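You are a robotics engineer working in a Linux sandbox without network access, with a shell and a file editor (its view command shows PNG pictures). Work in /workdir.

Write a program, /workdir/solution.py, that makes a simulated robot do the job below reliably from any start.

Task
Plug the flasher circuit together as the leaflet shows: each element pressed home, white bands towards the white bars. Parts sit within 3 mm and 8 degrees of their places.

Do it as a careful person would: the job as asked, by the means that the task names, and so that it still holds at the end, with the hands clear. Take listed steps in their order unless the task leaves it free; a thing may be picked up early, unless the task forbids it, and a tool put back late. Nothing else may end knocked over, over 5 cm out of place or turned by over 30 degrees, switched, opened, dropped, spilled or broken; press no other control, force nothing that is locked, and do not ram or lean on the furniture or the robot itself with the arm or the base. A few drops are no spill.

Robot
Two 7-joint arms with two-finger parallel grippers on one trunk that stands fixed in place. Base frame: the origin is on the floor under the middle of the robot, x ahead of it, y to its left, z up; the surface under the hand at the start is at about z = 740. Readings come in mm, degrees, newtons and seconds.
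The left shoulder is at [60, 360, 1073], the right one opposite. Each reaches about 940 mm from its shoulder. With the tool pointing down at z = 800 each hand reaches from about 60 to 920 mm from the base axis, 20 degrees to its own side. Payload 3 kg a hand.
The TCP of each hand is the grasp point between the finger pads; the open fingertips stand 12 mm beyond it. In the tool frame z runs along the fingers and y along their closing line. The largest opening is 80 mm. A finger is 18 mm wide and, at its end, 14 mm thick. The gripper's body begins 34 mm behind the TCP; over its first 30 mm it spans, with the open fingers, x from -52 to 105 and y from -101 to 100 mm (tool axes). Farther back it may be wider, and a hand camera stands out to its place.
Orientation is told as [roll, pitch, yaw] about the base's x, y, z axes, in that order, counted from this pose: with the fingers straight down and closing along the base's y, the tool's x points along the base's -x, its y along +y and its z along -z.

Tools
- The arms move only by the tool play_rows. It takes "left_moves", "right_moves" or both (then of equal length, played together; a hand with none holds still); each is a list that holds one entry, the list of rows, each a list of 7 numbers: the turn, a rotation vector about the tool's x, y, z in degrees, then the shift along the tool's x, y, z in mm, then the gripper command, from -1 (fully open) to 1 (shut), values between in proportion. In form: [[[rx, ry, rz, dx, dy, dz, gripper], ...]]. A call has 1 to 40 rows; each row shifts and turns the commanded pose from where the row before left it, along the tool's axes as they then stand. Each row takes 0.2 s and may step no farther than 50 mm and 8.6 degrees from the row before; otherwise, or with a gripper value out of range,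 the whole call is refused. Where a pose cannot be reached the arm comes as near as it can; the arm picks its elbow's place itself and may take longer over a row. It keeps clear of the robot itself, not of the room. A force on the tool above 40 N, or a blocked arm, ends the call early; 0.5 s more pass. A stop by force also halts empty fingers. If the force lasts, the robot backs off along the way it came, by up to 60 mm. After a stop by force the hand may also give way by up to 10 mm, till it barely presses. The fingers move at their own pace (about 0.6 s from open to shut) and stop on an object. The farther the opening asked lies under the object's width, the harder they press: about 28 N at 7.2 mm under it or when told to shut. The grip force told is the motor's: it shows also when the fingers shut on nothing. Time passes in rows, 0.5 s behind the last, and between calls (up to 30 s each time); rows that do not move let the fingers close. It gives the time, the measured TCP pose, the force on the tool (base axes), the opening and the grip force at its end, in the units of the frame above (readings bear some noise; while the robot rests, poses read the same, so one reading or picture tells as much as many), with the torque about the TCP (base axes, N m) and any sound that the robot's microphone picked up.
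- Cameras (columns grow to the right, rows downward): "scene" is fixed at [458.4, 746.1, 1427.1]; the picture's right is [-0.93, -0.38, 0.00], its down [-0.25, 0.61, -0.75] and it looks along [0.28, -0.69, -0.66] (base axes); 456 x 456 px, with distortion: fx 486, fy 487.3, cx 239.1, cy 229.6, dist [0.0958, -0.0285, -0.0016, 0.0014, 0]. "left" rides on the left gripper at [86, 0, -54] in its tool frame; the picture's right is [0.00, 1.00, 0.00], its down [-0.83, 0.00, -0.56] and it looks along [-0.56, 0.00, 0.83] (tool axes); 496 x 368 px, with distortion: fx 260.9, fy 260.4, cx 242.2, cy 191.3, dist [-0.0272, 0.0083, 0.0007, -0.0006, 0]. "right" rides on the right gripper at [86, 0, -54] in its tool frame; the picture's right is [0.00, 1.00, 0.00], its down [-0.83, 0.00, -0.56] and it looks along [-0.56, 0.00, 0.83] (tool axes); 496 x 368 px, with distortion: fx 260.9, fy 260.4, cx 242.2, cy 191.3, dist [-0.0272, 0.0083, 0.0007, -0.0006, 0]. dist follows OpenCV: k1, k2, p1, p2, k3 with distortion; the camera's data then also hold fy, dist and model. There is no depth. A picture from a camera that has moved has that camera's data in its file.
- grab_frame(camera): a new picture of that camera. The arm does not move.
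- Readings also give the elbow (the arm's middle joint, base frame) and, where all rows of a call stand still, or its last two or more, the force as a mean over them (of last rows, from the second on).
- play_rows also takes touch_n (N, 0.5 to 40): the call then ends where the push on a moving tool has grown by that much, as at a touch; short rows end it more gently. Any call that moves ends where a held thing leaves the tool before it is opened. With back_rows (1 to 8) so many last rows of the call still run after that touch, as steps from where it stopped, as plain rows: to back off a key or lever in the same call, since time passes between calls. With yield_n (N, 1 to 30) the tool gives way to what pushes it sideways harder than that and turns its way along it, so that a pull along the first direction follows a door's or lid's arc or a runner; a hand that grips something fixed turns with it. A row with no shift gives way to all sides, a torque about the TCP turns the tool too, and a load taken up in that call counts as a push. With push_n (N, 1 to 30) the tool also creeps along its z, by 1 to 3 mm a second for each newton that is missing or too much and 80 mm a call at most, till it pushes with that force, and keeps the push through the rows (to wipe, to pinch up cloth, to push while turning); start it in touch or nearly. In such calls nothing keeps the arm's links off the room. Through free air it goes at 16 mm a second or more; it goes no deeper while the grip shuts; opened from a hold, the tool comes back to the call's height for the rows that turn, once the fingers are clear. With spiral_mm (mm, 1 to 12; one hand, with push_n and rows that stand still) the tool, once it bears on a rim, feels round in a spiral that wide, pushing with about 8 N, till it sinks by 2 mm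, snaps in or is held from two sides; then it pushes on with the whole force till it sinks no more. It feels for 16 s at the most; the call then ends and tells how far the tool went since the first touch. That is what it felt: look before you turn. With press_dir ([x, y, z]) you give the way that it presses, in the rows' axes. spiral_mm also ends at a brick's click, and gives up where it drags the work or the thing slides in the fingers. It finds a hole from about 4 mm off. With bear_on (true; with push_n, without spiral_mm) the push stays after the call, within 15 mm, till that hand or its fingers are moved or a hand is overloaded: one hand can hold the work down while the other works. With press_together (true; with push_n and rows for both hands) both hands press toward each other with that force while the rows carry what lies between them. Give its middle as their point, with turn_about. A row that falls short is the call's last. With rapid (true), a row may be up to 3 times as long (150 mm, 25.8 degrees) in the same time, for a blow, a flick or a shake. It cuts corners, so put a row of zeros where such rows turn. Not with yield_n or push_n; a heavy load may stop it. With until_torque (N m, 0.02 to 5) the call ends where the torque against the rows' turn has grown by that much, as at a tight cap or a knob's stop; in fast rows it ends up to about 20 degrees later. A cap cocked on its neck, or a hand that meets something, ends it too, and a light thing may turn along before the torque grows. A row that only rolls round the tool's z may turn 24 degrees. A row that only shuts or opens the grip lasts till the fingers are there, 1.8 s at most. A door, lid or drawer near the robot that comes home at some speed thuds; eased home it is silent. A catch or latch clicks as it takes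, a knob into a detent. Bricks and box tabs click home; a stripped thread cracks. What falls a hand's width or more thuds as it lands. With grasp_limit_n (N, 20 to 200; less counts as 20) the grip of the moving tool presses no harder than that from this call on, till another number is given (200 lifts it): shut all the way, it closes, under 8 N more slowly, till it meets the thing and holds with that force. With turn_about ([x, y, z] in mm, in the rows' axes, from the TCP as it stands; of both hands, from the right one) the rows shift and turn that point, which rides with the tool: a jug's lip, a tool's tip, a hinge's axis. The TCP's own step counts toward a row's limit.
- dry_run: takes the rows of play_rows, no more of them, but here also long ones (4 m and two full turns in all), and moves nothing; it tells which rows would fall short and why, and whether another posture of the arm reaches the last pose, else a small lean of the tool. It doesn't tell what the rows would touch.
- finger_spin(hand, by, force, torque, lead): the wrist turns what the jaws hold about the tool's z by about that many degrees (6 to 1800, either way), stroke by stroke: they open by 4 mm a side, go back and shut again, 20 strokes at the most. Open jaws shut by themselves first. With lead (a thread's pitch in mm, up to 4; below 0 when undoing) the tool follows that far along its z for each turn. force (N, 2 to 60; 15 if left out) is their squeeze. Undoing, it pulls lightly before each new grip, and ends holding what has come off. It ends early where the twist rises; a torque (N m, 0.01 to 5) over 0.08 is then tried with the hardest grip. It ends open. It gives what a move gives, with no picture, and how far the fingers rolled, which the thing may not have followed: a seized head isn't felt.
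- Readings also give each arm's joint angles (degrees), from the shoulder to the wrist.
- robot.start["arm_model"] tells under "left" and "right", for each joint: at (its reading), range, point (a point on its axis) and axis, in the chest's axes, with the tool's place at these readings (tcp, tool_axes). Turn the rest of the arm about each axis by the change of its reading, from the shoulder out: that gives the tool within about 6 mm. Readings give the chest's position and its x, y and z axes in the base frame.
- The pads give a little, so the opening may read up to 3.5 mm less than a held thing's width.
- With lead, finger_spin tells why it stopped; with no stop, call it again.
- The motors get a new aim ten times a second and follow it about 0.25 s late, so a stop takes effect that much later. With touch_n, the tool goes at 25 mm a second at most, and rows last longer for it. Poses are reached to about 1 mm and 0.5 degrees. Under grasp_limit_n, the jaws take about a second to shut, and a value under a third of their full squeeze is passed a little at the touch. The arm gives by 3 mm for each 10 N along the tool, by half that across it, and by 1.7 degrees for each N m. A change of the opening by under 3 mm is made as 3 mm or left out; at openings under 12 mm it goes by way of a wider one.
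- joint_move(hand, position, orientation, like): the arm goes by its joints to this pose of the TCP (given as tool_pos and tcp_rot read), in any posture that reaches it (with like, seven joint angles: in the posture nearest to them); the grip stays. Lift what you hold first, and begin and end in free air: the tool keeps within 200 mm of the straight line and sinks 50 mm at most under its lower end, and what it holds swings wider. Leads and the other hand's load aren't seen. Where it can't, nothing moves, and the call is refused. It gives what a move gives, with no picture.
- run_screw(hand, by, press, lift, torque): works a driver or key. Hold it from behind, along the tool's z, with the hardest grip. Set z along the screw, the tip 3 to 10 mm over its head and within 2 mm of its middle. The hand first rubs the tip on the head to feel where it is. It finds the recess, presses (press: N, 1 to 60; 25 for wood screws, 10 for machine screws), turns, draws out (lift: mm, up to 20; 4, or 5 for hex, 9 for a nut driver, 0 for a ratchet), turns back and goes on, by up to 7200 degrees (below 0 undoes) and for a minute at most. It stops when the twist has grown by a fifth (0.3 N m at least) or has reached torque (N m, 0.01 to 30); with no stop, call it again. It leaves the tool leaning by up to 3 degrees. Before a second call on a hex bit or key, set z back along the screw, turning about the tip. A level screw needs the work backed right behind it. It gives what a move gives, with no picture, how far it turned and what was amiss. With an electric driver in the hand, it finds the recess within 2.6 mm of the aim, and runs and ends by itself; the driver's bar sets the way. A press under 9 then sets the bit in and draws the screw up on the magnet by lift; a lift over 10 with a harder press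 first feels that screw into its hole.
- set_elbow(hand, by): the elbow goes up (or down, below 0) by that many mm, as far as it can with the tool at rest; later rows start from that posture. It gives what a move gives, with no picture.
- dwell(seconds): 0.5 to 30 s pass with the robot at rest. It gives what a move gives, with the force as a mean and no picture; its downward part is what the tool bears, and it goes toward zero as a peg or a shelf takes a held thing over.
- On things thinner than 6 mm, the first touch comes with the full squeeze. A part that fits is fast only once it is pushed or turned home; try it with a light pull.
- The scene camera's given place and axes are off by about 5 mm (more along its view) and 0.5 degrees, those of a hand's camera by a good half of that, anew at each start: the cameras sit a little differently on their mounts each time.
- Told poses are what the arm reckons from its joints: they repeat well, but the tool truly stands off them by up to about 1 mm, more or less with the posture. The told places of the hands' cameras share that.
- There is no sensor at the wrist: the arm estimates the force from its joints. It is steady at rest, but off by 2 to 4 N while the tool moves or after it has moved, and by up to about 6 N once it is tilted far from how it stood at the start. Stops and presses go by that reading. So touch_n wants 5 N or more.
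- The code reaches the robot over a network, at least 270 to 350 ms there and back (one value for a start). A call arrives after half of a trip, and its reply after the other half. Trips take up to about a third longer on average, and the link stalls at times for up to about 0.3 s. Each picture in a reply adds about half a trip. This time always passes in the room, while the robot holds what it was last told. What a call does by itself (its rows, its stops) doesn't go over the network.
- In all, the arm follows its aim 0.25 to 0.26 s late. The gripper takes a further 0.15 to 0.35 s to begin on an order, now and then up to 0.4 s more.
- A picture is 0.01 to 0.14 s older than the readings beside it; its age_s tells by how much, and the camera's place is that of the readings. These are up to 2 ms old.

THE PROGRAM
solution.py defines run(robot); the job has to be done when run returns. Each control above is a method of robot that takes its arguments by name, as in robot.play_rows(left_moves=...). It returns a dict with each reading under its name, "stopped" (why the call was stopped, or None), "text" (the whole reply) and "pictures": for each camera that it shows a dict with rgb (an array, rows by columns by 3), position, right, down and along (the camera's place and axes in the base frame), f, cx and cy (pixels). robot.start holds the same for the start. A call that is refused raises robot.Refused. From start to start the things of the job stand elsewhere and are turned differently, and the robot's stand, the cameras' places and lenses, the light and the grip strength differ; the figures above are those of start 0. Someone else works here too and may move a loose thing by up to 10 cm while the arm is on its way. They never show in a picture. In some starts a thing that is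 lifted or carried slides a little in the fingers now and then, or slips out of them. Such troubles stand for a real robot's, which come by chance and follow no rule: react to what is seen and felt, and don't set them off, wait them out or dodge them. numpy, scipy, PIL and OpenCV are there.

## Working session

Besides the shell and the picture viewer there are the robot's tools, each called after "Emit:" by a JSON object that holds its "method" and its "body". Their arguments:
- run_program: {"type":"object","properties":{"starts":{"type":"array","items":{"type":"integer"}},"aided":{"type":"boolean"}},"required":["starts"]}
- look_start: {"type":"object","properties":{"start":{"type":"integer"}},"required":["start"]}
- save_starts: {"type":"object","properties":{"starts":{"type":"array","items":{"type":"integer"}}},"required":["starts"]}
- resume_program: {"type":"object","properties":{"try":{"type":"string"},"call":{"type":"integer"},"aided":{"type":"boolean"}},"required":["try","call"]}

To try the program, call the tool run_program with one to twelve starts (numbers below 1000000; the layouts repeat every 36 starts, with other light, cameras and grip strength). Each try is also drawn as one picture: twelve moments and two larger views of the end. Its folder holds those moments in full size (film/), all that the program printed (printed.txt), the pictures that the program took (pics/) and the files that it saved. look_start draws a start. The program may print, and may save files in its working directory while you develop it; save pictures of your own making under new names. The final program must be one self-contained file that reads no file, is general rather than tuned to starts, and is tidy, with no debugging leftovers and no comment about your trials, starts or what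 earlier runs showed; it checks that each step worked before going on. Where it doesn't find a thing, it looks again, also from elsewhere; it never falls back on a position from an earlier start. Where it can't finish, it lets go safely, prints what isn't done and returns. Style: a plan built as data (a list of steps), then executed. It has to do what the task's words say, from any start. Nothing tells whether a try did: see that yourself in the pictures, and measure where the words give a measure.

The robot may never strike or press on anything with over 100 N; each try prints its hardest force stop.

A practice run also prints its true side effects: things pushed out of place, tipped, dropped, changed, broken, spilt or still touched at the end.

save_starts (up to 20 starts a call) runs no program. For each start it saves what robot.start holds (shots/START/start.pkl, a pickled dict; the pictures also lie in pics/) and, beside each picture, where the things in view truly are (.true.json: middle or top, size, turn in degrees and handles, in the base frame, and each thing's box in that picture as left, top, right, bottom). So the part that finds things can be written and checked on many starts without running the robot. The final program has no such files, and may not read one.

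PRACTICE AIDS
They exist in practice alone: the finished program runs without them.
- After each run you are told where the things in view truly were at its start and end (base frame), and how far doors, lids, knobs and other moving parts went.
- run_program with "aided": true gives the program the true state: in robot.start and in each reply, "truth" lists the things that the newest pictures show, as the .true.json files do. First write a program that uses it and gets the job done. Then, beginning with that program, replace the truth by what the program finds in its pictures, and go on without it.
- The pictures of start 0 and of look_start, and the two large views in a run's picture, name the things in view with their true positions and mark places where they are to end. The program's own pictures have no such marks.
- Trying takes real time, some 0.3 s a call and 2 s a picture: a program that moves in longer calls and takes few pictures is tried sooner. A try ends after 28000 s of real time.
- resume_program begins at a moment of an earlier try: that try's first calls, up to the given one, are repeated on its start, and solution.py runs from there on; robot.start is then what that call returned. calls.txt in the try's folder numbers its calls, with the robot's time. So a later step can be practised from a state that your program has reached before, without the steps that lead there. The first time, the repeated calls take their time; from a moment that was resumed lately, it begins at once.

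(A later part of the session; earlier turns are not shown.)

```bash
cd /workdir && wc -l src/*.py && cat src/60_job.py
```

```text
   274 src/10_base.py
   106 src/15_kit.py
   101 src/20_board.py
   407 src/30_sight.py
   361 src/40_plan.py
   133 src/50_arms.py
   562 src/60_job.py
  1944 total


# ---------------------------------------------------------------- the job

# Looks for the left hand (mirrored for the right): a point in the board's frame, the distance, the tool's orientation.
BOARD_LOOKS = [((-20, 20, 0), 210, (-30, 5, 0)), ((-30, 40, 0), 210, (0, 5, 45)), ((-30, 20, 0), 200, (0, -20, 0)),
               ((-10, 20, 0), 230, (0, 10, -10)), ((-30, 30, 0), 170, (0, 8, -80))]
TABLE_LOOKS = [((110, 80, MAT), 270, (0, 0, -15)), ((100, 270, MAT), 270, (0, 5, 0)), ((50, 270, MAT), 260, (0, 5, -70)),
               ((-50, 280, MAT), 260, (0, 22, 0)), ((-120, 270, MAT), 260, (0, 10, 60)), ((-200, 260, MAT), 260, (0, 25, 0)),
               ((-200, 70, MAT), 260, (0, 25, 0)), ((-180, 90, MAT), 260, (0, 10, -80))]
CORNER_SPOTS = [(170, 230), (170, -230), (140, 0), (60, 330), (60, -330), (-90, 330), (-90, -330), (0, 170), (0, -170),
                (0, 0), (-230, 0), (-250, 250), (-250, -250)]

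# How far an element may have strayed (mm and degrees): as it lies, in the fingers (tool axes), in its seat.
LYING, HELD, SEATED = np.array([[4, 4, 0.4, 0.7, 0.7, 6], [4, 0.4, 4, 0.6, 8, 0.6], [1.5, 1.5, 2.5, 3, 3, 3]])
HOVER = 45.0


class Surprise(Trouble):
    """The board does not look as it should."""


def place_of(step):
    _, x, y, yaw = LEAFLET[step]
    return shift(x, y, 0) @ turn(Z, yaw)


class Job:
    """What is known of the elements, and the steps that change it."""

    def __init__(self, robot):
        self.arms, self.board, self.planner = Arms(robot), None, None
        self.loose, self.seated, self.views, self.doubted, self.stuck = [], {}, [], set(), set()
        self.holder, self.held, self.grasp = None, None, None

    # ------------------------------------------------------------ moving

    def parts(self, *but):
        return [part for part in self.loose + list(self.seated.values()) if part not in but]

    def nearby(self, part):
        return boxes_of(other for other in self.parts(part) if norm(other.at - part.at) < 200)

    def load(self, side):
        return inv(self.grasp.pose) @ self.held.kind.boxes if side == self.holder else np.zeros((0, 4, 4))

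    def solids(self, side):
        """All that this hand has to stay clear of."""
        other = np.r_[self.arms.hand(OTHER[side]), self.arms.tool(OTHER[side]) @ self.load(OTHER[side])]
        if self.planner is None:
            return np.r_[other, [box(1500, 1500, (0, 850))]]
        return np.r_[other, self.planner.fixed, boxes_of(self.parts())]

    def go(self, side, tool, q=None, alone=True):
        if alone:
            self.park(OTHER[side])
        if q is None:
            (q,), (strain,) = self.arms.chains[side].solve(tool)
            if not np.isfinite(strain):
                raise Trouble(f"out of the {side} arm's reach")
        self.arms.travel(side, tool, q, self.solids(side), self.load(side))

    def park(self, side):
        self.go(side, tool_pose((420, 440 * OUTWARD[side], 980), (0, 0, 0)), alone=False)

    def hover(self, side, tool, q):
        """Goes to this pose, or as near above it as leaves room for a swing."""
        self.park(OTHER[side])
        shape = np.r_[gripper(self.arms.gap(side)), self.load(side)]
        tools = np.array([shift(0, 0, up) @ tool for up in (0, 15, 30, 45, 60)])
        postures, reached = self.arms.chains[side].follow(np.tile(q, (len(tools), 1)), tools)
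        best = (clearance(tools, shape, self.solids(side), 10.0) - 100 * ~reached).argmax()
        self.go(side, tools[best], postures[best])

    def back_off(self, side):
        self.arms.glide(side, self.arms.tool(side) @ shift(0, 0, -STROKE))

    def release(self, side, opening):
        """Opens the fingers and draws them back."""
        self.arms.grip(side, min(80.0, opening))
        if self.holder == side:
            self.holder = self.held = self.grasp = None
        self.back_off(side)

    def hold_mat(self, side, stay, drag=np.zeros(3)):
        """Presses the mat down with shut fingers at this pose, and stays so, braced by the drag."""
        if stay is None:
            raise Trouble("no place to hold the mat down")
        if not within(self.arms.tool(side), stay, 30, 10):
            self.arms.grip(side, 0)
            self.go(side, stay @ shift(0, 0, -STROKE), alone=False)
            self.arms.glide(side, stay, touch_n=7)
        self.arms.creep(side, drag, 5, push_n=25, press_dir=(-stay[2, :3]).tolist(), bear_on=True)

    # ------------------------------------------------------------ seeing

    def look(self, side):
        view = self.arms.look(side)
        even_out(view, self.board)
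        return view

    def visit(self, side, lookouts):
        """The views from those of these tool poses (with their postures, if known) that can be reached."""
        views = []
        for tool, q in lookouts:
            try:
                self.go(side, tool, q)
                views.append(self.look(side))
            except Trouble as trouble:
                print(f"  a look is left out: {trouble}")
        return views

    def tour(self, side, looks):
        mirror = np.array([1, OUTWARD[side], 1])
        self.arms.grip(side, 80)
        return self.visit(side, [(aimed(apply(self.board, point * mirror), distance, rpy * mirror * OUTWARD[side]), None)
                                 for point, distance, rpy in looks])

    def close_ups(self, point, distance):
        """Three views of a point, from different directions."""
        obstacles = boxes_of(part for part in self.parts() if norm(part.at - point) > 15)
        ways = {side: self.planner.lookouts(side, point, distance, obstacles, 3) for side in SIDES}
        side = min(SIDES, key=lambda side: ways[side][0] + abs(self.arms.tool(side)[1, 3]) / 300)
        return self.visit(side, ways[side][1])

    def missing(self):
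        kinds = [kind for kind, *_ in LEAFLET]
        for part in self.parts() + [self.held] * (self.held is not None):
            kinds.remove(part.kind)
        return kinds

    def take_stock(self, views):
        """Forgets the elements that these views do not show where they were, and looks for all that are missing."""
        for part in list(self.loose):
            chosen = clear_views(views, part.at, np.r_[self.planner.fixed, self.nearby(part)])
            if len(chosen) >= 2:
                seen = refit(chosen, part, np.eye(3), LYING, self.board, self.nearby(part))
                if (seen.trust < 0.35 or not within(part.pose, seen.pose, 4.5, 10)) and part in self.loose:
                    self.examine(part)
        if views and self.missing():
            found = search(views, self.board, self.missing(), self.parts())
            self.loose += found
            for part in found:
                if part.score < CERTAIN or part.margin < 0.12:
                    self.examine(part)

    def examine(self, part):
        """Fits a lying element afresh to close views, or forgets it if they do not show it. Gives the views."""
        views = self.close_ups(part.at, 165)
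        if len(views) >= 2:
            seen = fit(views, part.kind, part.at, self.board, self.nearby(part), part.pose)
            part.pose, part.score, part.margin = seen.pose, seen.score, seen.margin
            if part.trust < 0.38 or any(norm(other.at - part.at) < 12 for other in self.parts(part)):
                self.loose.remove(part)
        return views

    def survey(self):
        self.take_stock([view for side in SIDES for view in self.tour(side, TABLE_LOOKS + BOARD_LOOKS[2:4])])

    def comb(self):
        """Looks into every corner while an element is missing."""
        for x, y in CORNER_SPOTS:
            if self.missing():
                self.take_stock(self.close_ups(apply(self.board, np.array([x, y, MAT])), 190))

    def check_hold(self, views):
        """Learns from these views how the element sits in the fingers; tells whether it sits as a firm grasp should."""
        tool = views[0].tool
        expected, axes, slack = replace(self.held, pose=tool @ inv(self.grasp.pose)), tool[:3, :3], HELD
        if len(views) == 1:
            # One view tells neither distance nor turn well, so it only corrects a shift across its line of sight.
            sight = unit(np.cross(axes[:, 1], expected.at - views[0].camera[:3, 3]))
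            axes, slack = tool_axes(axes[:, 1], sight), HELD * [0.1, 1, 0.7, 1, 0.12, 1]
        seen = refit(views, expected, axes, slack, self.board, boxes_of(self.parts()))
        firm = seen.trust > 0.12 and seen.margin > -0.5 and (len(views) > 1 or within(expected.pose, seen.pose, 5, 6))
        self.grasp = replace(self.grasp, pose=inv(seen.pose) @ tool, rough=not firm)
        return firm

    def find_seat(self, view, step, seat):
        """Where the hand has to aim for this seat, by the sockets that its camera shows."""
        which, pixels = find_rings(view, self.board, 6.0)
        due = rings_due(view, self.board, np.r_[view.tool @ self.load(self.holder), boxes_of(self.parts())])
        lacking = np.setdiff1d(due, which)
        covered = (norm(SOCKETS[lacking] - place_of(step)[:3, 3]) < 11).any()
        if step not in self.doubted and (covered or len(lacking) > len(due) / 2):
            self.doubted.add(step)
            raise Surprise("the sockets are not to be seen where they should be")
        return view.camera @ inv(register(view, self.board, which, pixels)) @ seat

    def check_seat(self, step, views):
        """Counts an element as loose again if these views, and then closer ones, show it out of its seat."""
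        part = self.seated[step]

        def sits(views, mm, degrees):
            seen = refit(views, part, np.eye(3), SEATED, self.board, self.nearby(part))
            return seen.trust > 0.25 and within(part.pose, seen.pose, mm, degrees)

        if not (views and sits(views, 5, 10)):
            views = self.close_ups(part.at, 165)
            if len(views) >= 2 and not sits(views, 6, 15):
                self.loose.append(self.seated.pop(step))
                raise Trouble(f"the {part.kind.name} is not in its seat")

    # ------------------------------------------------------------ handling one element

    def still_held(self):
        if self.arms.gap(self.holder) < 4:
            raise Trouble(f"the {self.held.kind.name} is not in the fingers")

    def pick(self, part, option):
        side, grasp, arms = option.side, option.grasp, self.arms
        self.planner.tried.append(part.pose @ grasp.pose)
        arms.grip(side, option.opening)
        self.hover(side, part.pose @ grasp.pose @ shift(0, 0, -STROKE), option.q)
        seen = refit([self.look(side)], part, np.eye(3), LYING, self.board, self.nearby(part))
        if seen.trust > 0.3 and seen.margin > -0.2 and within(part.pose, seen.pose, 7, 12):
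            part.pose = seen.pose
        elif part not in self.doubted:
            self.doubted.add(part)
            raise Trouble(f"the {part.kind.name} does not lie as expected")
        self.doubted.discard(part)
        tool = part.pose @ grasp.pose
        if clearance(tool[None], bite(option.opening), np.r_[self.planner.fixed, self.nearby(part)])[0] < -0.7:
            raise Trouble(f"no room to grasp the {part.kind.name} so")
        arms.glide(side, tool @ shift(0, 0, -STROKE), tool, touch_n=8)
        if not within(arms.tool(side), tool, 3.5, 5):
            raise Trouble(f"the fingers did not get round the {part.kind.name}")
        stuck = part in self.stuck
        if stuck:
            self.hold_mat(OTHER[side], self.planner.steadier(side, tool[None], [arms.joints(side)], boxes_of(self.parts())))
        gap, weight = arms.grip(side, 0), arms.force(side)[2]
        arms.glide(side, shift(0, 0, 30 if stuck else 20) @ tool, pace=0.8 if stuck else 7)
        if weight - arms.force(side)[2] > 6:
            arms.glide(side, shift(0, 0, 2) @ tool, pace=7)
            self.stuck.add(part)
            raise Trouble(f"the {part.kind.name} would lift the mat")
        self.loose.remove(part)
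        self.holder, self.held = side, part
        self.grasp = replace(grasp, rough=grasp.rough or abs(gap + 0.6 - grasp.width) > 1.5)
        self.still_held()
        arms.glide(side, shift(0, 0, STROKE) @ tool, pace=15)
        if stuck:
            self.stuck.remove(part)
            self.back_off(OTHER[side])
        self.still_held()

    def hand_over(self, grasp):
        giver, taker, arms = self.holder, OTHER[self.holder], self.arms
        meeting = self.planner.meeting(giver, self.grasp, grasp, boxes_of(self.parts()))
        if meeting is None:
            raise Trouble("the hands find no way to meet")
        at, giver_q, taker_q = meeting
        self.go(giver, at @ self.grasp.pose, giver_q)
        self.still_held()
        arms.grip(taker, grasp.width + 10)
        ready = at @ grasp.pose @ shift(0, 0, -STROKE - 20)
        self.go(taker, ready, arms.chains[taker].follow(taker_q[None], ready[None])[0][0], alone=False)
        views = [self.look(giver), self.look(taker)]
        self.still_held()
        if not self.check_hold(views) or self.planner.takers(self.grasp, [grasp])[0] < 0.5:
            return
        tool = views[0].tool @ inv(self.grasp.pose) @ grasp.pose
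        arms.glide(taker, tool @ shift(0, 0, -45))
        arms.glide(taker, tool, touch_n=8)
        if not within(arms.tool(taker), tool, 3, 5) or abs(arms.grip(taker, 0) + 0.6 - grasp.width) > 2:
            self.release(taker, grasp.width + 10)
            raise Trouble(f"the {taker} hand did not get hold of the {self.held.kind.name}")
        opening, self.holder, self.grasp = self.grasp.width + 9, taker, grasp
        self.release(giver, opening)
        self.park(giver)
        self.still_held()

    def lay(self, option):
        side, part, arms = self.holder, self.held, self.arms
        tool = option.pose @ self.grasp.pose
        self.hover(side, shift(0, 0, HOVER) @ tool, option.q)
        self.still_held()
        arms.glide(side, shift(0, 0, HOVER) @ tool, tool, touch_n=7)
        self.still_held()
        part.pose = shift(0, 0, self.board[2, 3] + TABLE - lowest(option.pose, part.kind.boxes)) @ option.pose
        self.release(side, max(option.opening, arms.gap(side) + 8))
        self.loose.append(part)
        seen = refit([self.look(side)], part, np.eye(3), LYING, self.board, self.nearby(part))
        if seen.trust > 0.6 and seen.margin > 0.1 and abs(part.pose[2, 1]) > 0.99 and within(part.pose, seen.pose, 5, 10):
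            part.pose = seen.pose
        else:
            self.examine(part)
            if part not in self.loose:
                raise Trouble(f"the {part.kind.name} did not stay where it was laid")

    def press(self, tool, opening, spiral):
        """Feels the pins into their sockets and presses till they snap; gives how high the hand stays over this pose."""
        side, arms, down = self.holder, self.arms, (-tool[2, :3]).tolist()
        arms.play(side, np.zeros((3, 6)), push_n=25, spiral_mm=spiral, press_dir=down)
        for regrip in (False, True, True, None):
            height = (arms.tool(side) - tool)[2, 3]
            if "snap" in str(arms.state.get("heard")):
                return 0.0
            if regrip is None or abs(height) > PIN - 3.5:
                return height
            if regrip:
                # Pins that are partly in would lift the board; let go, they come to stand as the sockets want them.
                arms.grip(side, opening)
                arms.glide(side, shift(0, 0, max(height, 1.5)) @ tool)
                arms.grip(side, 0)
                self.still_held()
            arms.play(side, np.zeros((15, 6)), push_n=30, press_dir=down)

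    def plug(self, option, step):
        side, arms, kind = self.holder, self.arms, self.held.kind
        self.hover(side, shift(0, 0, HOVER) @ option.pose @ self.grasp.pose, option.q)
        for spiral in (3, 5):
            self.still_held()
            view = self.look(side)
            if not (self.check_hold([view]) and self.planner.plugs(side, kind, place_of(step), [self.grasp], boxes_of(self.parts()), 0.0)):
                return
            tool = self.find_seat(view, step, option.pose) @ self.grasp.pose
            arms.glide(side, shift(0, 0, HOVER) @ tool, shift(0, 0, PIN + 9) @ tool)
            self.still_held()
            arms.glide(side, shift(0, 0, PIN + 2.5) @ tool, touch_n=8)
            self.still_held()
            if self.press(tool, option.opening, spiral) <= PIN - 3.5:
                self.held.pose, self.seated[step] = option.pose, self.held
                self.release(side, option.opening)
                self.check_seat(step, [self.look(side)])
                return self.planner.tried.clear()
            arms.glide(side, shift(0, 0, HOVER) @ tool, pace=12)
        raise Trouble(f"the pins of the {kind.name} do not find their sockets")

    def shove(self, part):
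        """Slides an element that clamps a rail off the rail's end, while the other hand holds the mat down."""
        arms = self.arms
        for side, tools, postures in self.planner.shoves(part):
            sweep = np.r_[(tools[:, None] @ gripper(0.0)).reshape(-1, 4, 4), shift(-25, 0, 0) @ tools @ inv(tools[0]) @ part.boxes[0]]
            for other in list(self.loose):
                if other is not part and other in self.loose and clearance(other.pose[None], other.kind.boxes, sweep)[0] < 2:
                    self.set_aside(other)
            stay = self.planner.steadier(side, tools[::4], postures[::4], boxes_of(self.parts()))
            if stay is not None and clearance(tools, gripper(0.0), boxes_of(self.parts(part))).min() > 1:
                break
        else:
            raise Trouble(f"no way to slide the {part.kind.name} off its rail")
        helper, way = OTHER[side], unit((tools[-1] - tools[0])[:3, 3])
        arms.grip(side, 0)
        self.go(side, tools[0] @ shift(0, 0, -STROKE))
        arms.glide(side, tools[0], touch_n=7)
        for _ in range(120):
            rest, push = (tools[-1] - arms.tool(side))[:3, 3], -arms.force(side) @ way
            if arms.force(helper)[2] < 15:
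                self.hold_mat(helper, stay, -5 * way)
            elif rest @ way < (-15 if push > 8 else 0):
                break
            arms.creep(side, np.clip((35 - push) / 5, 0, 6) * way + 0.4 * (rest - rest @ way * way), 40)
        for hand in (helper, side):
            self.back_off(hand)
            self.park(hand)

    def carry(self, errand, step):
        """Makes the cheapest next move with the held element, till it is out of the hands."""
        actions = {"pass": self.hand_over, "lay": self.lay, "plug": lambda option: self.plug(option, step)}
        for _ in range(5):
            moves = errand.onward(self.holder, self.grasp, self.held.pose)[1]
            if not moves:
                break
            move, how = moves[0]
            actions[move](how)
            if self.held is None:
                return
        raise Trouble(f"no way on with the {self.held.kind.name}")

    def put_down(self):
        """Lays whatever is held on the free table."""
        self.grasp = replace(self.grasp, rough=True)
        options = [option for spot in self.planner.free_spots(self.parts())[:24:8]
                   for option in self.planner.lays(self.holder, self.held.kind, self.grasp, spot, boxes_of(self.parts()))]
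        if not options:
            raise Trouble(f"no place to lay the {self.held.kind.name} down")
        self.lay(min(options, key=lambda option: option.cost))

    def free_the_hands(self):
        """Gets both hands away from whatever they are near, and empty."""
        arms = self.arms
        if self.held is not None and arms.gap(self.holder) < 4:
            self.holder = self.held = self.grasp = None
        for side in sorted(SIDES, key=lambda side: side == self.holder):
            tool = arms.tool(side)
            if side == self.holder:
                if tool[2, 3] < self.board[2, 3] + 50:
                    arms.glide(side, shift(0, 0, HOVER) @ tool, pace=12)
                self.put_down()
            elif clearance(tool[None], gripper(arms.gap(side)), self.solids(side), 25.0)[0] < 12:
                self.release(side, arms.gap(side) + 8 * (arms.openings[side] == 0))

    def recover(self, part, trouble):
        """After a trouble: frees the hands, and finds out anew how things lie."""
        near = part.at if self.holder is None else self.arms.tool(self.holder)[:3, 3]
        handled = self.held is not None
        self.free_the_hands()
        if part in self.loose and not handled:
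            self.take_stock(self.examine(part))
        if self.missing():
            self.take_stock(self.close_ups(np.r_[near[:2], self.board[2, 3] + MAT], 250))
        if self.missing() or isinstance(trouble, Surprise):
            self.survey()

    def attempt(self, part, errand, moves, step=None):
        """Picks the element up and carries it on; whatever happens, ends with empty hands."""
        print(f"  {part.kind.name}, {moves[0][1].side} hand: {', '.join(move for move, _ in moves)}")
        try:
            self.pick(part, moves[0][1])
            self.carry(errand, step)
        except Trouble as trouble:
            for _ in range(3):
                print(f"  {trouble}")
                try:
                    return self.recover(part, trouble)
                except Trouble as another:
                    trouble = another
            raise trouble

    def set_aside(self, part):
        """Moves an element to the free table; tells whether there was a way."""
        errand = Errand(self.planner, part.kind, None, self.parts(part))
        moves = errand.route(part)[1]
        if moves:
            self.attempt(part, errand, moves)
        return bool(moves)

    def in_the_way(self, part, cost, step):
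        """The other loose elements that should be moved before this one goes to its place."""
        place = (self.board @ place_of(step))[:3, 3]
        for other in sorted(self.loose, key=lambda other: min(norm(other.at - part.at), norm(other.at - place)))[:5]:
            if other is not part:
                if norm(other.at - place) < 55 and (abs(apply(inv(self.board), other.at)[:2]) < (105, 147)).all():
                    yield other
                elif cost > 12 and Errand(self.planner, part.kind, place_of(step), self.parts(part, other)).route(part)[0] < cost - 2:
                    yield other

    # ------------------------------------------------------------ the plan's steps

    def find_the_board(self):
        views = []
        for x, y in ((540, 200), (600, 120), (480, 280)):
            for side in SIDES:
                self.go(side, tool_pose((x, y * OUTWARD[side], 1000), (0, 0, -25 * OUTWARD[side])), alone=False)
                views.append((side, self.arms.look(side)))
            self.board = find_board([view for _, view in views[-2:]])
            if self.board is not None:
                self.planner, self.views = Planner(self.arms.chains, self.board), views
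                return
        raise Trouble("the board is not to be seen")

    def calibrate_cameras(self, origin=None):
        arms, shots, others = self.arms, self.views, []
        for side in SIDES:
            shots += [(side, view) for view in self.tour(side, BOARD_LOOKS)]
            others += [(side, view) for view in self.tour(side, TABLE_LOOKS)]
        self.board, arms.mounts, offsets = calibrate(shots, self.board)
        arms.offsets = {side: arms.offsets[side] + offsets[side] for side in SIDES}
        self.planner, self.views = Planner(arms.chains, self.board, origin), [view for _, view in shots + others]
        for side, view in shots + others:
            view.tool = shift(offsets[side]) @ view.tool
            view.camera = view.tool @ arms.mounts[side]
            even_out(view, self.board)

    def find_the_elements(self):
        self.take_stock(self.views)
        self.views = []
        self.comb()

    def free_the_rails(self):
        """Frees the elements that clamp a rail; as that shakes the mat, all is then measured anew."""
        for _ in range(3):
            for part in [part for part in self.loose if self.planner.straddle(part) < 4][:1]:
                print(f"  {part.kind.name}: slide it off its rail")
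                self.shove(part)
                self.loose, origin = [], self.planner.origin
                self.find_the_board()
                self.calibrate_cameras(origin)
                self.find_the_elements()
        self.stuck = {part for part in self.loose if self.planner.straddle(part) < 14 and part.pose[2, 2] > 0.9}

    def make_room(self):
        """Sets aside the elements that the growing circuit would shut in."""
        for part in list(self.loose):
            if part in self.loose and (abs(apply(inv(self.board), part.at)[:2]) < (210, 260)).all():
                last = max(k for k, (kind, *_) in enumerate(LEAFLET) if kind is part.kind)
                built = [Part(LEAFLET[k][0], self.planner.seats(LEAFLET[k][0], place_of(k))[0]) for k in range(last)]
                later = Errand(self.planner, part.kind, None, built).route(part)[0]
                if later > 10.5 and Errand(self.planner, part.kind, None, self.parts(part)).route(part)[0] < later - 1:
                    self.set_aside(part)

    def place(self, step):
        kind = LEAFLET[step][0]
        for _ in range(10):
            if step in self.seated:
                return
            for look in (self.survey, self.comb):
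                if all(part.kind is not kind for part in self.loose):
                    look()
            routes = []
            for part in self.loose:
                if part.kind is kind:
                    errand = Errand(self.planner, kind, place_of(step), self.parts(part))
                    routes.append((*errand.route(part), part, errand))
            if not routes:
                raise Trouble(f"no {kind.name} is to be seen")
            cost, moves, part, errand = min(routes, key=lambda route: route[0])
            if not any(self.set_aside(other) for other in self.in_the_way(part, cost, step)):
                if moves:
                    self.attempt(part, errand, moves, step)
                else:
                    self.planner.tried.append(part.pose)
                    self.take_stock(self.examine(part))
        if step not in self.seated:
            raise Trouble(f"the {kind.name} could not be plugged in")

    def check_the_circuit(self):
        views = [view for side in SIDES for view in self.tour(side, BOARD_LOOKS[1:4])]
        for step, part in list(self.seated.items()):
            try:
                self.check_seat(step, clear_views(views, part.at + 8 * Z, self.nearby(part)))
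            except Trouble as trouble:
                print(f"  {trouble}")
                self.recover(part, trouble)

    def withdraw(self):
        try:
            if self.planner is not None:
                self.free_the_hands()
        finally:
            if self.held is not None:
                self.arms.glide(self.holder, shift(0, 0, -250) @ self.arms.tool(self.holder), touch_n=7)
                self.release(self.holder, self.arms.gap(self.holder) + 10)
            for side in SIDES:
                self.park(side)


# The plan: each entry holds a step and its arguments. The job cannot go on without the steps that prepare it.
PREPARATION = [(Job.find_the_board,), (Job.calibrate_cameras,)]
PLUGGING = [(Job.place, step) for step in range(len(LEAFLET))]
PLAN = [*PREPARATION, (Job.find_the_elements,), (Job.free_the_rails,), (Job.make_room,), *PLUGGING, (Job.check_the_circuit,), *PLUGGING]


def carry_out(job, action, *arguments):
    """Runs one step of the plan; tells whether it worked."""
    try:
        action(job, *arguments)
    except Trouble as trouble:
        print(f"Step {action.__name__} failed: {trouble}")
        return False
    return True


def run(robot):
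    job = Job(robot)
    for entry in PLAN:
        if not carry_out(job, *entry) and (entry in PREPARATION or job.held is not None):
            break
    carry_out(job, Job.withdraw)
    undone = [f"{kind.name} at ({x}, {y})" for step, (kind, x, y, _) in enumerate(LEAFLET) if step not in job.seated]
    print("Not done: " + ", ".join(undone) if undone else "All elements are plugged in.")
```

```bash
cd /workdir && cat src/40_plan.py
```

```text
# ---------------------------------------------------------------- grasps

@dataclass(eq=False)
class Grasp:
    """The tool's pose in an element's frame. A rough grasp serves only to carry it to the free table."""
    pose: np.ndarray
    width: float
    flaw: float = 0.0
    rough: bool = False
    family: tuple = ()


def tool_axes(closing, approach):
    return np.array([np.cross(closing, approach), closing, approach]).T


@cache
def grasps_for(kind):
    """The firm ways to hold this kind: by its ends or by its sides."""
    half, out = kind.half, []
    pad = np.stack(np.meshgrid(np.arange(-8.5, 9), [0.0], np.arange(-9.5, 12)), -1).reshape(-1, 3)
    ways = [*product((0, 1), range(0, 360, 15), (1, -1), [0]), *product([1], (15, 30, 330, 345), (1, -1), [4.5])]
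    for axis, angle, sign, height in ways:
        closing = np.eye(3)[axis]
        approach = turn(closing, angle)[:3, :3] @ -Z
        for back in np.arange(0, abs(approach) @ half + 7, 1.5):
            G = pose(tool_axes(sign * closing, approach), height * Z - back * approach)
            area = (abs(apply(G, pad)) <= half).all(1).sum()
            if area >= 80 and clearance(G[None], PALM, kind.boxes)[0] > 2:
                flaw = 4 * max(0, 1 - area / 230) ** 2 + 0.01 * back
                out.append(Grasp(G, 2 * half[axis], flaw, family=(axis, angle, sign, height)))
    return out


@cache
def skin(kind):
    """Points all over an element, and the area that each stands for."""
    pins = [box((x - 1.8, x + 1.8), 1.8, (-kind.half[2] - PIN, -kind.half[2])) for x in kind.pins]
    points, areas = [], []
    for shape in [kind.body, *pins, *kind.boxes[2:]]:
        size = 2 * np.diag(shape)[:3]
        grid = np.array(list(product(*[np.linspace(-1, 1, 2 + int(s / 3)) for s in size])))
        grid = grid[abs(grid).max(1) == 1]
        points.append(apply(shape, grid))
        areas.append(np.full(len(grid), 2 * size @ np.roll(size, 1) / len(grid)))
    return np.float32(np.vstack(points)), np.float32(np.concatenate(areas))


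def pinches(kind, poses):
    """For any tool poses in an element's frame: how wide it is between the fingers, and how poorly they would hold it."""
    points, areas = skin(kind)
    x, y, z = np.moveaxis(apply(np.float32(inv(poses)), points), -1, 0)
    swept, padded = (abs(x) < 10.3) & (z < 13.3), (abs(x) < 8) & (z < 10.5) & (z > -10)
    reaches, touches, flaws = [], [], 0
    for out in (y, -y):
        reaches.append(np.where(swept, out, -20).max(1))
        weight = padded * areas * np.exp(np.minimum(out - reaches[-1][:, None], 0) / 1.5)
        area = weight.sum(1) + 1
        touches.append(np.c_[(weight * x).sum(1), (weight * z).sum(1)] / area[:, None])
        flaws = flaws + 60 / area + np.clip(touches[-1][:, 1] - 5, 0, None) / 4
    slant = norm(touches[0] - touches[1]) / np.maximum(reaches[0] + reaches[1], 5)
    flaws = flaws + (slant / 0.25) ** 2 + ((reaches[0] - reaches[1]) / 8) ** 2 + np.clip(-26 - z.min(1), 0, None)
    return 2 * np.clip(np.maximum(*reaches), 3, 36), flaws


def best_of_families(grasps, costs):
    """The indices of each family's cheapest grasp, cheapest first."""
    order = [k for k in np.argsort(costs) if np.isfinite(costs[k])]
    return sorted({grasps[k].family: k for k in order[::-1]}.values(), key=lambda k: costs[k])


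def stacked(grasps):
    return np.array([g.pose for g in grasps]).reshape(-1, 4, 4), np.array([g.width for g in grasps]), np.array([g.flaw for g in grasps])


def tilt(poses):
    return np.degrees(np.arccos(np.clip(-poses[..., 2, 2], -1, 1)))


# ---------------------------------------------------------------- planning

def aimed(target, distance, rpy):
    """The tool pose, so oriented, whose camera looks at the target from this distance."""
    camera = tool_pose((0, 0, 0), rpy) @ MOUNT
    return tool_pose(target - distance * camera[:3, 2] - camera[:3, 3], rpy)


@dataclass(eq=False)
class Option:
    """A way to hold an element at one pose: which hand, how, in what posture and opening, at what cost."""
    cost: float
    side: str
    grasp: Grasp
    pose: np.ndarray
    q: np.ndarray
    opening: float


class Planner:
    PASS, LAY = 2.0, 7.0

    def __init__(self, chains, board, origin=None):
        """The origin is where the board stood at first, if it has been shifted since."""
        self.chains, self.board, self.origin, self.tried = chains, board, board if origin is None else origin, []
        self.fixed = np.array([(board if name in ("mat", "board", "rail") else self.origin) @ shape for name, shape in SURROUNDINGS])

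    def repetition(self, tools):
        """How much picks at these tool poses resemble the ones that have led nowhere."""
        return sum(2.5 * np.exp(((tools[..., :3, :3] * tool[:3, :3]).sum((-1, -2)) - 3) / 0.15) * (norm((tools - tool)[..., :3, 3]) < 40)
                   for tool in self.tried)

    def options(self, side, grasps, poses, obstacles, least=1.5, plays=(10, 5)):
        """Which of these grasps work on an element at these poses (one, or one each), with room to open."""
        G, widths, flaws = stacked(grasps)
        poses = np.broadcast_to(poses, G.shape)
        tools, chain = poses @ G, self.chains[side]
        costs, openings = np.full(len(G), np.inf), widths.copy()
        floors, walls = self.fixed[:2], np.r_[self.fixed[2:], obstacles]
        live = np.flatnonzero(tilt(tools) < 62)
        live = live[clearance(tools[live], gripper(widths[live] + plays[0]), floors, 3.0) >= least]
        for play in plays:
            room = clearance(tools[live], bite(widths[live] + play), walls, 6.0)
            cost = np.where(room >= least, flaws[live] + (1 - room / 6) ** 2 + 0.1 * (plays[0] - play), np.inf)
            openings[live] = np.where(cost < costs[live], widths[live] + play, openings[live])
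            costs[live] = np.minimum(costs[live], cost)
        live = np.array(best_of_families(grasps, costs), int)
        if not len(live):
            return []
        q, strain = chain.solve(tools[live])
        for goal in (tools[live] @ shift(0, 0, -STROKE), shift(0, 0, STROKE) @ tools[live]):
            strain[~chain.follow(q, goal)[1]] = np.inf
        strain[chain.room(q, self.fixed) < 8] = np.inf
        across = np.maximum(-OUTWARD[side] * tools[live, 1, 3] - 100, 0)
        costs = costs[live] + 1.5 * strain + (tilt(tools[live]) / 60) ** 2 + np.where(across > 200, np.inf, (across / 120) ** 2)
        return sorted((Option(c, side, grasps[k], poses[k], posture, openings[k])
                       for c, k, posture in zip(costs, live, q) if np.isfinite(c)), key=lambda option: option.cost)

    def picks(self, part, obstacles):
        return [option for side in SIDES for option in self.options(side, grasps_for(part.kind), part.pose, obstacles)]

    def makeshifts(self, side, part, obstacles):
        """Rough picks, found by trial, for an element that leaves no room for a firm one."""
        chain, solids, back = self.chains[side], np.r_[self.fixed, obstacles], inv(part.pose)
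        if chain.overreach(pose(DOWN, part.at)[None])[0] > 110:
            return []

        def score(tools):
            widths, flaws = pinches(part.kind, back @ tools)
            room = clearance(tools, bite(widths + 5), solids, 5.0)
            return -(flaws + 2 * (1 - room / 5).clip(0, 1) ** 2 + 2 * (2 - room).clip(0) + (tilt(tools) / 50) ** 4
                     + 0.3 * chain.overreach(tools).clip(0) + self.repetition(tools))

        rng, herds, count = np.random.default_rng(len(self.tried)), 8, 1600
        yaws = (np.arange(count) // (count // herds) + rng.random(count)) * 360 / herds
        tools = np.tile(np.eye(4), (count, 1, 1))
        tools[:, :3, :3] = Rotation.from_euler("zxy", np.c_[yaws, rng.normal(0, 18, (count, 2))], degrees=True).as_matrix() @ DOWN
        tools[:, :3, 3] = part.at + rng.normal(0, 3, (count, 3)) + 6 * Z
        tools, _ = evolve(score, tools.reshape(herds, -1, 4, 4), zip(np.geomspace(4, 0.4, 14), np.geomspace(12, 1.2, 14)), 50, rng)
        grasps = [Grasp(G, width, flaw, True, (k,)) for k, (G, width, flaw) in enumerate(zip(back @ tools, *pinches(part.kind, back @ tools))) if flaw < 12]
        return self.options(side, grasps, part.pose, obstacles, 0.6)

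    def seats(self, kind, place):
        """The poses that an element may have in its place."""
        seat = self.board @ place @ shift(0, 0, kind.half[2])
        return [seat] if kind.banded else [seat, seat @ turn(Z, 180)]

    def plugs(self, side, kind, place, grasps, obstacles, least=2.0):
        firm = [g for g in grasps if not g.rough]
        out = [option for seat in self.seats(kind, place) for option in self.options(side, firm, seat, obstacles, least, (9, 6))]
        for option in out:
            option.cost += (tilt(option.pose @ option.grasp.pose) / 45) ** 2 + 1.5 * (abs(option.grasp.pose[0, 1]) > 0.5)
        return sorted(out, key=lambda option: option.cost)

    def free_spots(self, parts):
        """Places on the bare table before the mat that both hands reach, best first."""
        front = apply(self.board, -150 * X)[0]
        spots = np.array([(x, y, self.board[2, 3] + TABLE) for x in np.arange(400, front - 55, 20) for y in range(-160, 161, 20)])
        room = np.min([norm((spots - part.at)[:, :2]) for part in parts] + [np.full(len(spots), 140)], 0)
        costs = (1 - room / 140) ** 2 * 6 + ((spots[:, 0] - 450) / 100) ** 2 + (spots[:, 1] / 200) ** 2
        return spots[np.argsort(costs)]

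    def lays(self, side, kind, grasp, spot, obstacles, found=None):
        """Ways to lay a held element on its side at the spot; a rough hold may also set it down as it was found, or anyhow."""
        rests = [turn(X, 90), turn(X, -90)]
        if grasp.rough:
            rests += [pose(DOWN @ grasp.pose[:3, :3].T)] + ([] if found is None else [pose(found[:3, :3])])
        poses = np.array([turn(Z, yaw) @ rest for rest in rests for yaw in range(0, 360, 30)])
        heights = 0.8 - lowest(poses, kind.boxes)
        drops = np.maximum(1.5 - lowest(poses @ grasp.pose, gripper(grasp.width + 14)) - heights, 0) * grasp.rough
        poses[:, :3, 3] = spot + np.outer(heights + drops, Z)
        copies = [replace(grasp, family=(k,)) for k in range(len(poses))]
        out = self.options(side, copies, poses, obstacles, 0.5, (14, 8))
        for option in out:
            option.cost += 3 * abs(option.pose[2, [0, 2]]).sum() + 0.2 * option.pose[0, 0] ** 2 + drops[option.grasp.family]
            option.grasp = grasp
        return sorted(out, key=lambda option: option.cost)

    def lookouts(self, side, point, distance, obstacles, count):
        """Tool poses and postures that show this point from directions that differ, and their cost."""
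        chain, solids = self.chains[side], np.r_[self.fixed, obstacles]
        tools = np.array([aimed(point, distance + more, (0, pitch, yaw))
                          for more in (0, 50) for pitch in (-15, 0, 20) for yaw in range(-135, 136, 27)])
        q, strain = chain.solve(tools)
        eyes, spots = (tools @ MOUNT)[:, :3, 3], point + 7 * CORNERS + 4 * Z
        hidden = np.array([(cast(eye, unit(spots - eye), solids)[0] < norm(point - eye) - 22).mean() for eye in eyes])
        costs = strain + 4 * hidden + norm(eyes - point) / 100 + np.maximum(-OUTWARD[side] * tools[:, 1, 3] - 100, 0) / 60
        costs[(clearance(tools, gripper(80.0), solids, 25.0) < 20) | (chain.room(q, self.fixed) < 25)] = np.inf
        chosen, total = [], 0.0
        for _ in range(count):
            k = costs.argmin()
            total += min(costs[k], 9)
            if np.isfinite(costs[k]):
                chosen.append((tools[k], q[k]))
                costs = costs + 3 * np.exp(-(norm(unit(eyes - point) - unit(eyes[k] - point)) / 0.45) ** 2)
        return total, sorted(chosen, key=lambda lookout: lookout[1][6])

    @staticmethod
    def takers(giver, grasps):
        """For each of these grasps: how far its hand stays from the giver's while they change over."""
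        G, widths, _ = stacked(grasps)
        taker = np.concatenate([gripper(widths + 10, STROKE), fingers(widths)], -3)
        return clearance(G, taker, giver.pose @ np.r_[gripper(giver.width + 8, STROKE), fingers(giver.width)], 10.0)

    def meeting(self, side, giver, taker, obstacles):
        """Where over the table one hand can give an element to the other: its pose and both postures."""
        a, b = -giver.pose[:3, 2], -taker.pose[:3, 2]
        apart = unit(a - b) * OUTWARD[side]
        up = unit(a + b + 0.01 * giver.pose[:3, 0])
        up = unit(up - apart * (up @ apart))
        level = pose(np.array([np.cross(apart, up), apart, up]))
        x = np.clip(self.board[0, 3] - 190, 450, 500)
        poses = np.array([shift(x, 0, self.board[2, 3] + height) @ turn(Z, yaw) @ turn(X, roll) @ turn(Y, pitch) @ level
                          for height in (90, 140) for yaw in (-30, 0, 30) for roll in (-20, 0, 20) for pitch in (-70, -40, -10, 20)])
        costs, postures = (poses[:, 2, 3] - self.board[2, 3]) / 200, []
        solids = np.r_[self.fixed, obstacles]
        for hand, grasp in ((side, giver), (OTHER[side], taker)):
            chain, tools = self.chains[hand], poses @ grasp.pose
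            q, strain = chain.solve(tools)
            strain[~chain.follow(q, tools @ shift(0, 0, -STROKE - 20))[1]] = np.inf
            strain[(clearance(tools, gripper(grasp.width + 10, STROKE), solids, 25.0) < 20) | (chain.room(q, self.fixed) < 30)] = np.inf
            costs += strain
            postures.append(q)
        best = (costs := costs + self.crowding(side, *postures)).argmin()
        return (poses[best], postures[0][best], postures[1][best]) if np.isfinite(costs[best]) else None

    def crowding(self, side, q, other_q, least=30):
        """The cost of this arm and the other standing in these postures at once."""
        (one, radii), (two, _) = self.chains[side].balls(q), self.chains[OTHER[side]].balls(other_q)
        apart = (norm(one[:, :, None] - two[:, None]) - radii[:, None] - radii).min((1, 2))
        return np.where(apart < least, np.inf, np.maximum(1 - apart / (least + 50), 0))

    def straddle(self, part):
        """How far off a rail's middle an element stands across it, where its pins may clamp it; infinite if it doesn't."""
        place = inv(self.board) @ part.pose
        across = abs(place[1, 0]) > 0.985 and abs(place[2, 3] - RAIL_TOP - part.kind.half[2]) < 3.5
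        return abs(place[1, 3] - np.array(RAILS)).min() if across and RAIL_ENDS[0] < place[0, 3] < RAIL_ENDS[1] else np.inf

    def shoves(self, part):
        """Ways for shut fingers to push an element off its rail's near end, best first: the hand, its poses, its postures."""
        (x, y, _), ways = apply(inv(self.board), part.at), []
        for side, yaw, lean in product(SIDES, (0, 180), (0, 4, 8)):
            hand = turn(Y, -lean) @ shift(9, 0, 12) @ turn(Z, yaw) @ pose(DOWN)
            tools = np.array([self.board @ shift(at + part.kind.half[1], y, RAIL_TOP + 3) @ hand
                              for at in np.linspace(x + 5, RAIL_ENDS[0] - 28, 20)])
            q, strain = self.chains[side].solve(tools)
            if np.isfinite(strain).all() and clearance(tools, gripper(0.0), self.fixed).min() > 2:
                ways.append((strain.max() + (OUTWARD[side] * y < 0) + lean / 10, side, tools, q))
        return [way[1:] for way in sorted(ways, key=lambda way: way[0])]

    def steadier(self, side, tools, postures, obstacles):
        """Where the other hand can press the mat down, near these poses of this hand but clear of them, or None."""
        chain = self.chains[OTHER[side]]
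        spots = [shift(x, y, MAT + 3) for x in (-138, -122, -80, -40, 0, 40, 80, 122, 150) for y in np.arange(-315, 316, 15)]
        hands = [turn(X, OUTWARD[side] * lean) @ turn(Y, -back) @ shift(0, 0, 12) @ turn(Z, yaw) @ pose(DOWN)
                 for lean, back, yaw in product((15, 30), (0, 20), range(0, 360, 45))]
        stays = (self.board @ np.array(spots)[:, None] @ np.array(hands)).reshape(-1, 4, 4)
        stays = stays[norm(stays[:, None, :3, 3] - tools[:, :3, 3]).min(1) < 260]
        hand, busy = gripper(0.0, STROKE), (tools[:, None] @ gripper(40.0, STROKE)).reshape(-1, 4, 4)
        for shape, solids, least in ((hand, self.fixed[2:], 4), (hand, obstacles, 6), (PALM, self.fixed[:2], 6), (hand, busy, 30)):
            stays = stays[clearance(stays, shape, solids, least + 1.0) > least]
        if not len(stays):
            return None
        ready, costs = chain.solve(stays @ shift(0, 0, -STROKE))
        costs += norm(stays[:, None, :3, 3] - tools[:, :3, 3]).min(1) ** 2 / 80 ** 2
        costs += np.max([self.crowding(OTHER[side], ready, q[None], 65) for q in postures], 0)
        costs[~chain.follow(ready, stays)[1]] = np.inf
        return stays[costs.argmin()] if np.isfinite(costs.min()) else None


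class Errand:
    """Works out the cheapest way to bring an element of one kind from a hand into one place."""

    def __init__(self, planner, kind, place, parts):
        self.planner, self.kind, self.place = planner, kind, place
        self.obstacles, self.spot = boxes_of(parts), planner.free_spots(parts)[0]
        firm = grasps_for(kind)
        self.plugs = {side: [] if place is None else planner.plugs(side, kind, place, firm, self.obstacles) for side in SIDES}
        rests, table = [shift(0, 0, kind.half[1]) @ turn(X, roll) for roll in (90, -90)], [box(500, 500, (-50, 0))]
        laying = [g for g in firm if g.family[0] == 0 and
                  any(tilt(r @ g.pose) < 46 and clearance((r @ g.pose)[None], gripper(g.width), table)[0] > 2 for r in rests)]
        self.layers, others = ([grasps[k] for k in best_of_families(grasps, stacked(grasps)[2])] for grasps in (laying, firm))
        self.go_betweens, self.sequels = list(dict.fromkeys(self.layers + others)), {}

    def direct(self, side, grasp):
        if self.place is None:
            return []
        return [(option.cost, [("plug", option)]) for option in self.planner.plugs(side, self.kind, self.place, [grasp], self.obstacles, 1.0)[:1]]

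    def passed(self, side, grasp):
        """By way of the other hand."""
        plugs = self.plugs[OTHER[side]]
        room = self.planner.takers(grasp, [option.grasp for option in plugs])
        return [(Planner.PASS + option.cost + (1 - r / 10) ** 2, [("pass", option.grasp), ("plug", option)])
                for option, r in zip(plugs, room) if r >= 2]

    def laid(self, side, grasp, found):
        """By way of the free table, which is of little use to what already lies flat there."""
        idle = found is not None and abs(found[2, 1]) > 0.99 and norm(found[:3, 3] - self.spot) < 25 and not grasp.rough
        return [(Planner.LAY + 0.3 * option.cost + 4 * idle, [("lay", option)])
                for option in self.planner.lays(side, self.kind, grasp, self.spot, self.obstacles, found)[:1]]

    def roundabout(self, side, grasp):
        """By way of the other hand, which gives it back or lays it down."""
        out, other = [], OTHER[side]
        for taker, room in zip(self.go_betweens, self.planner.takers(grasp, self.go_betweens)):
            if room >= 2:
                if (other, taker) not in self.sequels:
                    self.sequels[other, taker] = self.passed(other, taker) or (self.laid(other, taker, None) if taker in self.layers else [])
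                out += [(cost + Planner.PASS + taker.flaw + (1 - room / 10) ** 2, [("pass", taker)] + moves)
                        for cost, moves in self.sequels[other, taker]]
        return out

    def onward(self, side, grasp, found=None, limit=np.inf):
        """The cost and the moves from holding the element so; no moves if there is no way under the limit."""
        ways = [(limit, [])]
        if not grasp.rough:
            ways += self.direct(side, grasp) + self.passed(side, grasp)
        if min(cost for cost, _ in ways) > Planner.LAY:
            ways += self.laid(side, grasp, found)
        if min(cost for cost, _ in ways) > Planner.LAY + 2 and not grasp.rough:
            ways += self.roundabout(side, grasp)
        return min(ways, key=lambda way: way[0])

    def route(self, part):
        """The cost and the moves for a lying element; grasps like the ones tried before cost more."""
        best = np.inf, []
        for rough in (False, True):
            picks = ([pick for side in SIDES for pick in self.planner.makeshifts(side, part, self.obstacles)] if rough
                     else self.planner.picks(part, self.obstacles))
            for pick in picks:
                pick.cost += self.planner.repetition(pick.pose @ pick.grasp.pose)
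            for pick in sorted(picks, key=lambda option: option.cost)[:40]:
                if pick.cost < best[0]:
                    cost, moves = self.onward(pick.side, pick.grasp, part.pose, best[0] - pick.cost)
                    if moves:
                        best = pick.cost + cost, [("pick", pick)] + moves
            if best[0] < Planner.LAY + 4:
                break
        return best
```

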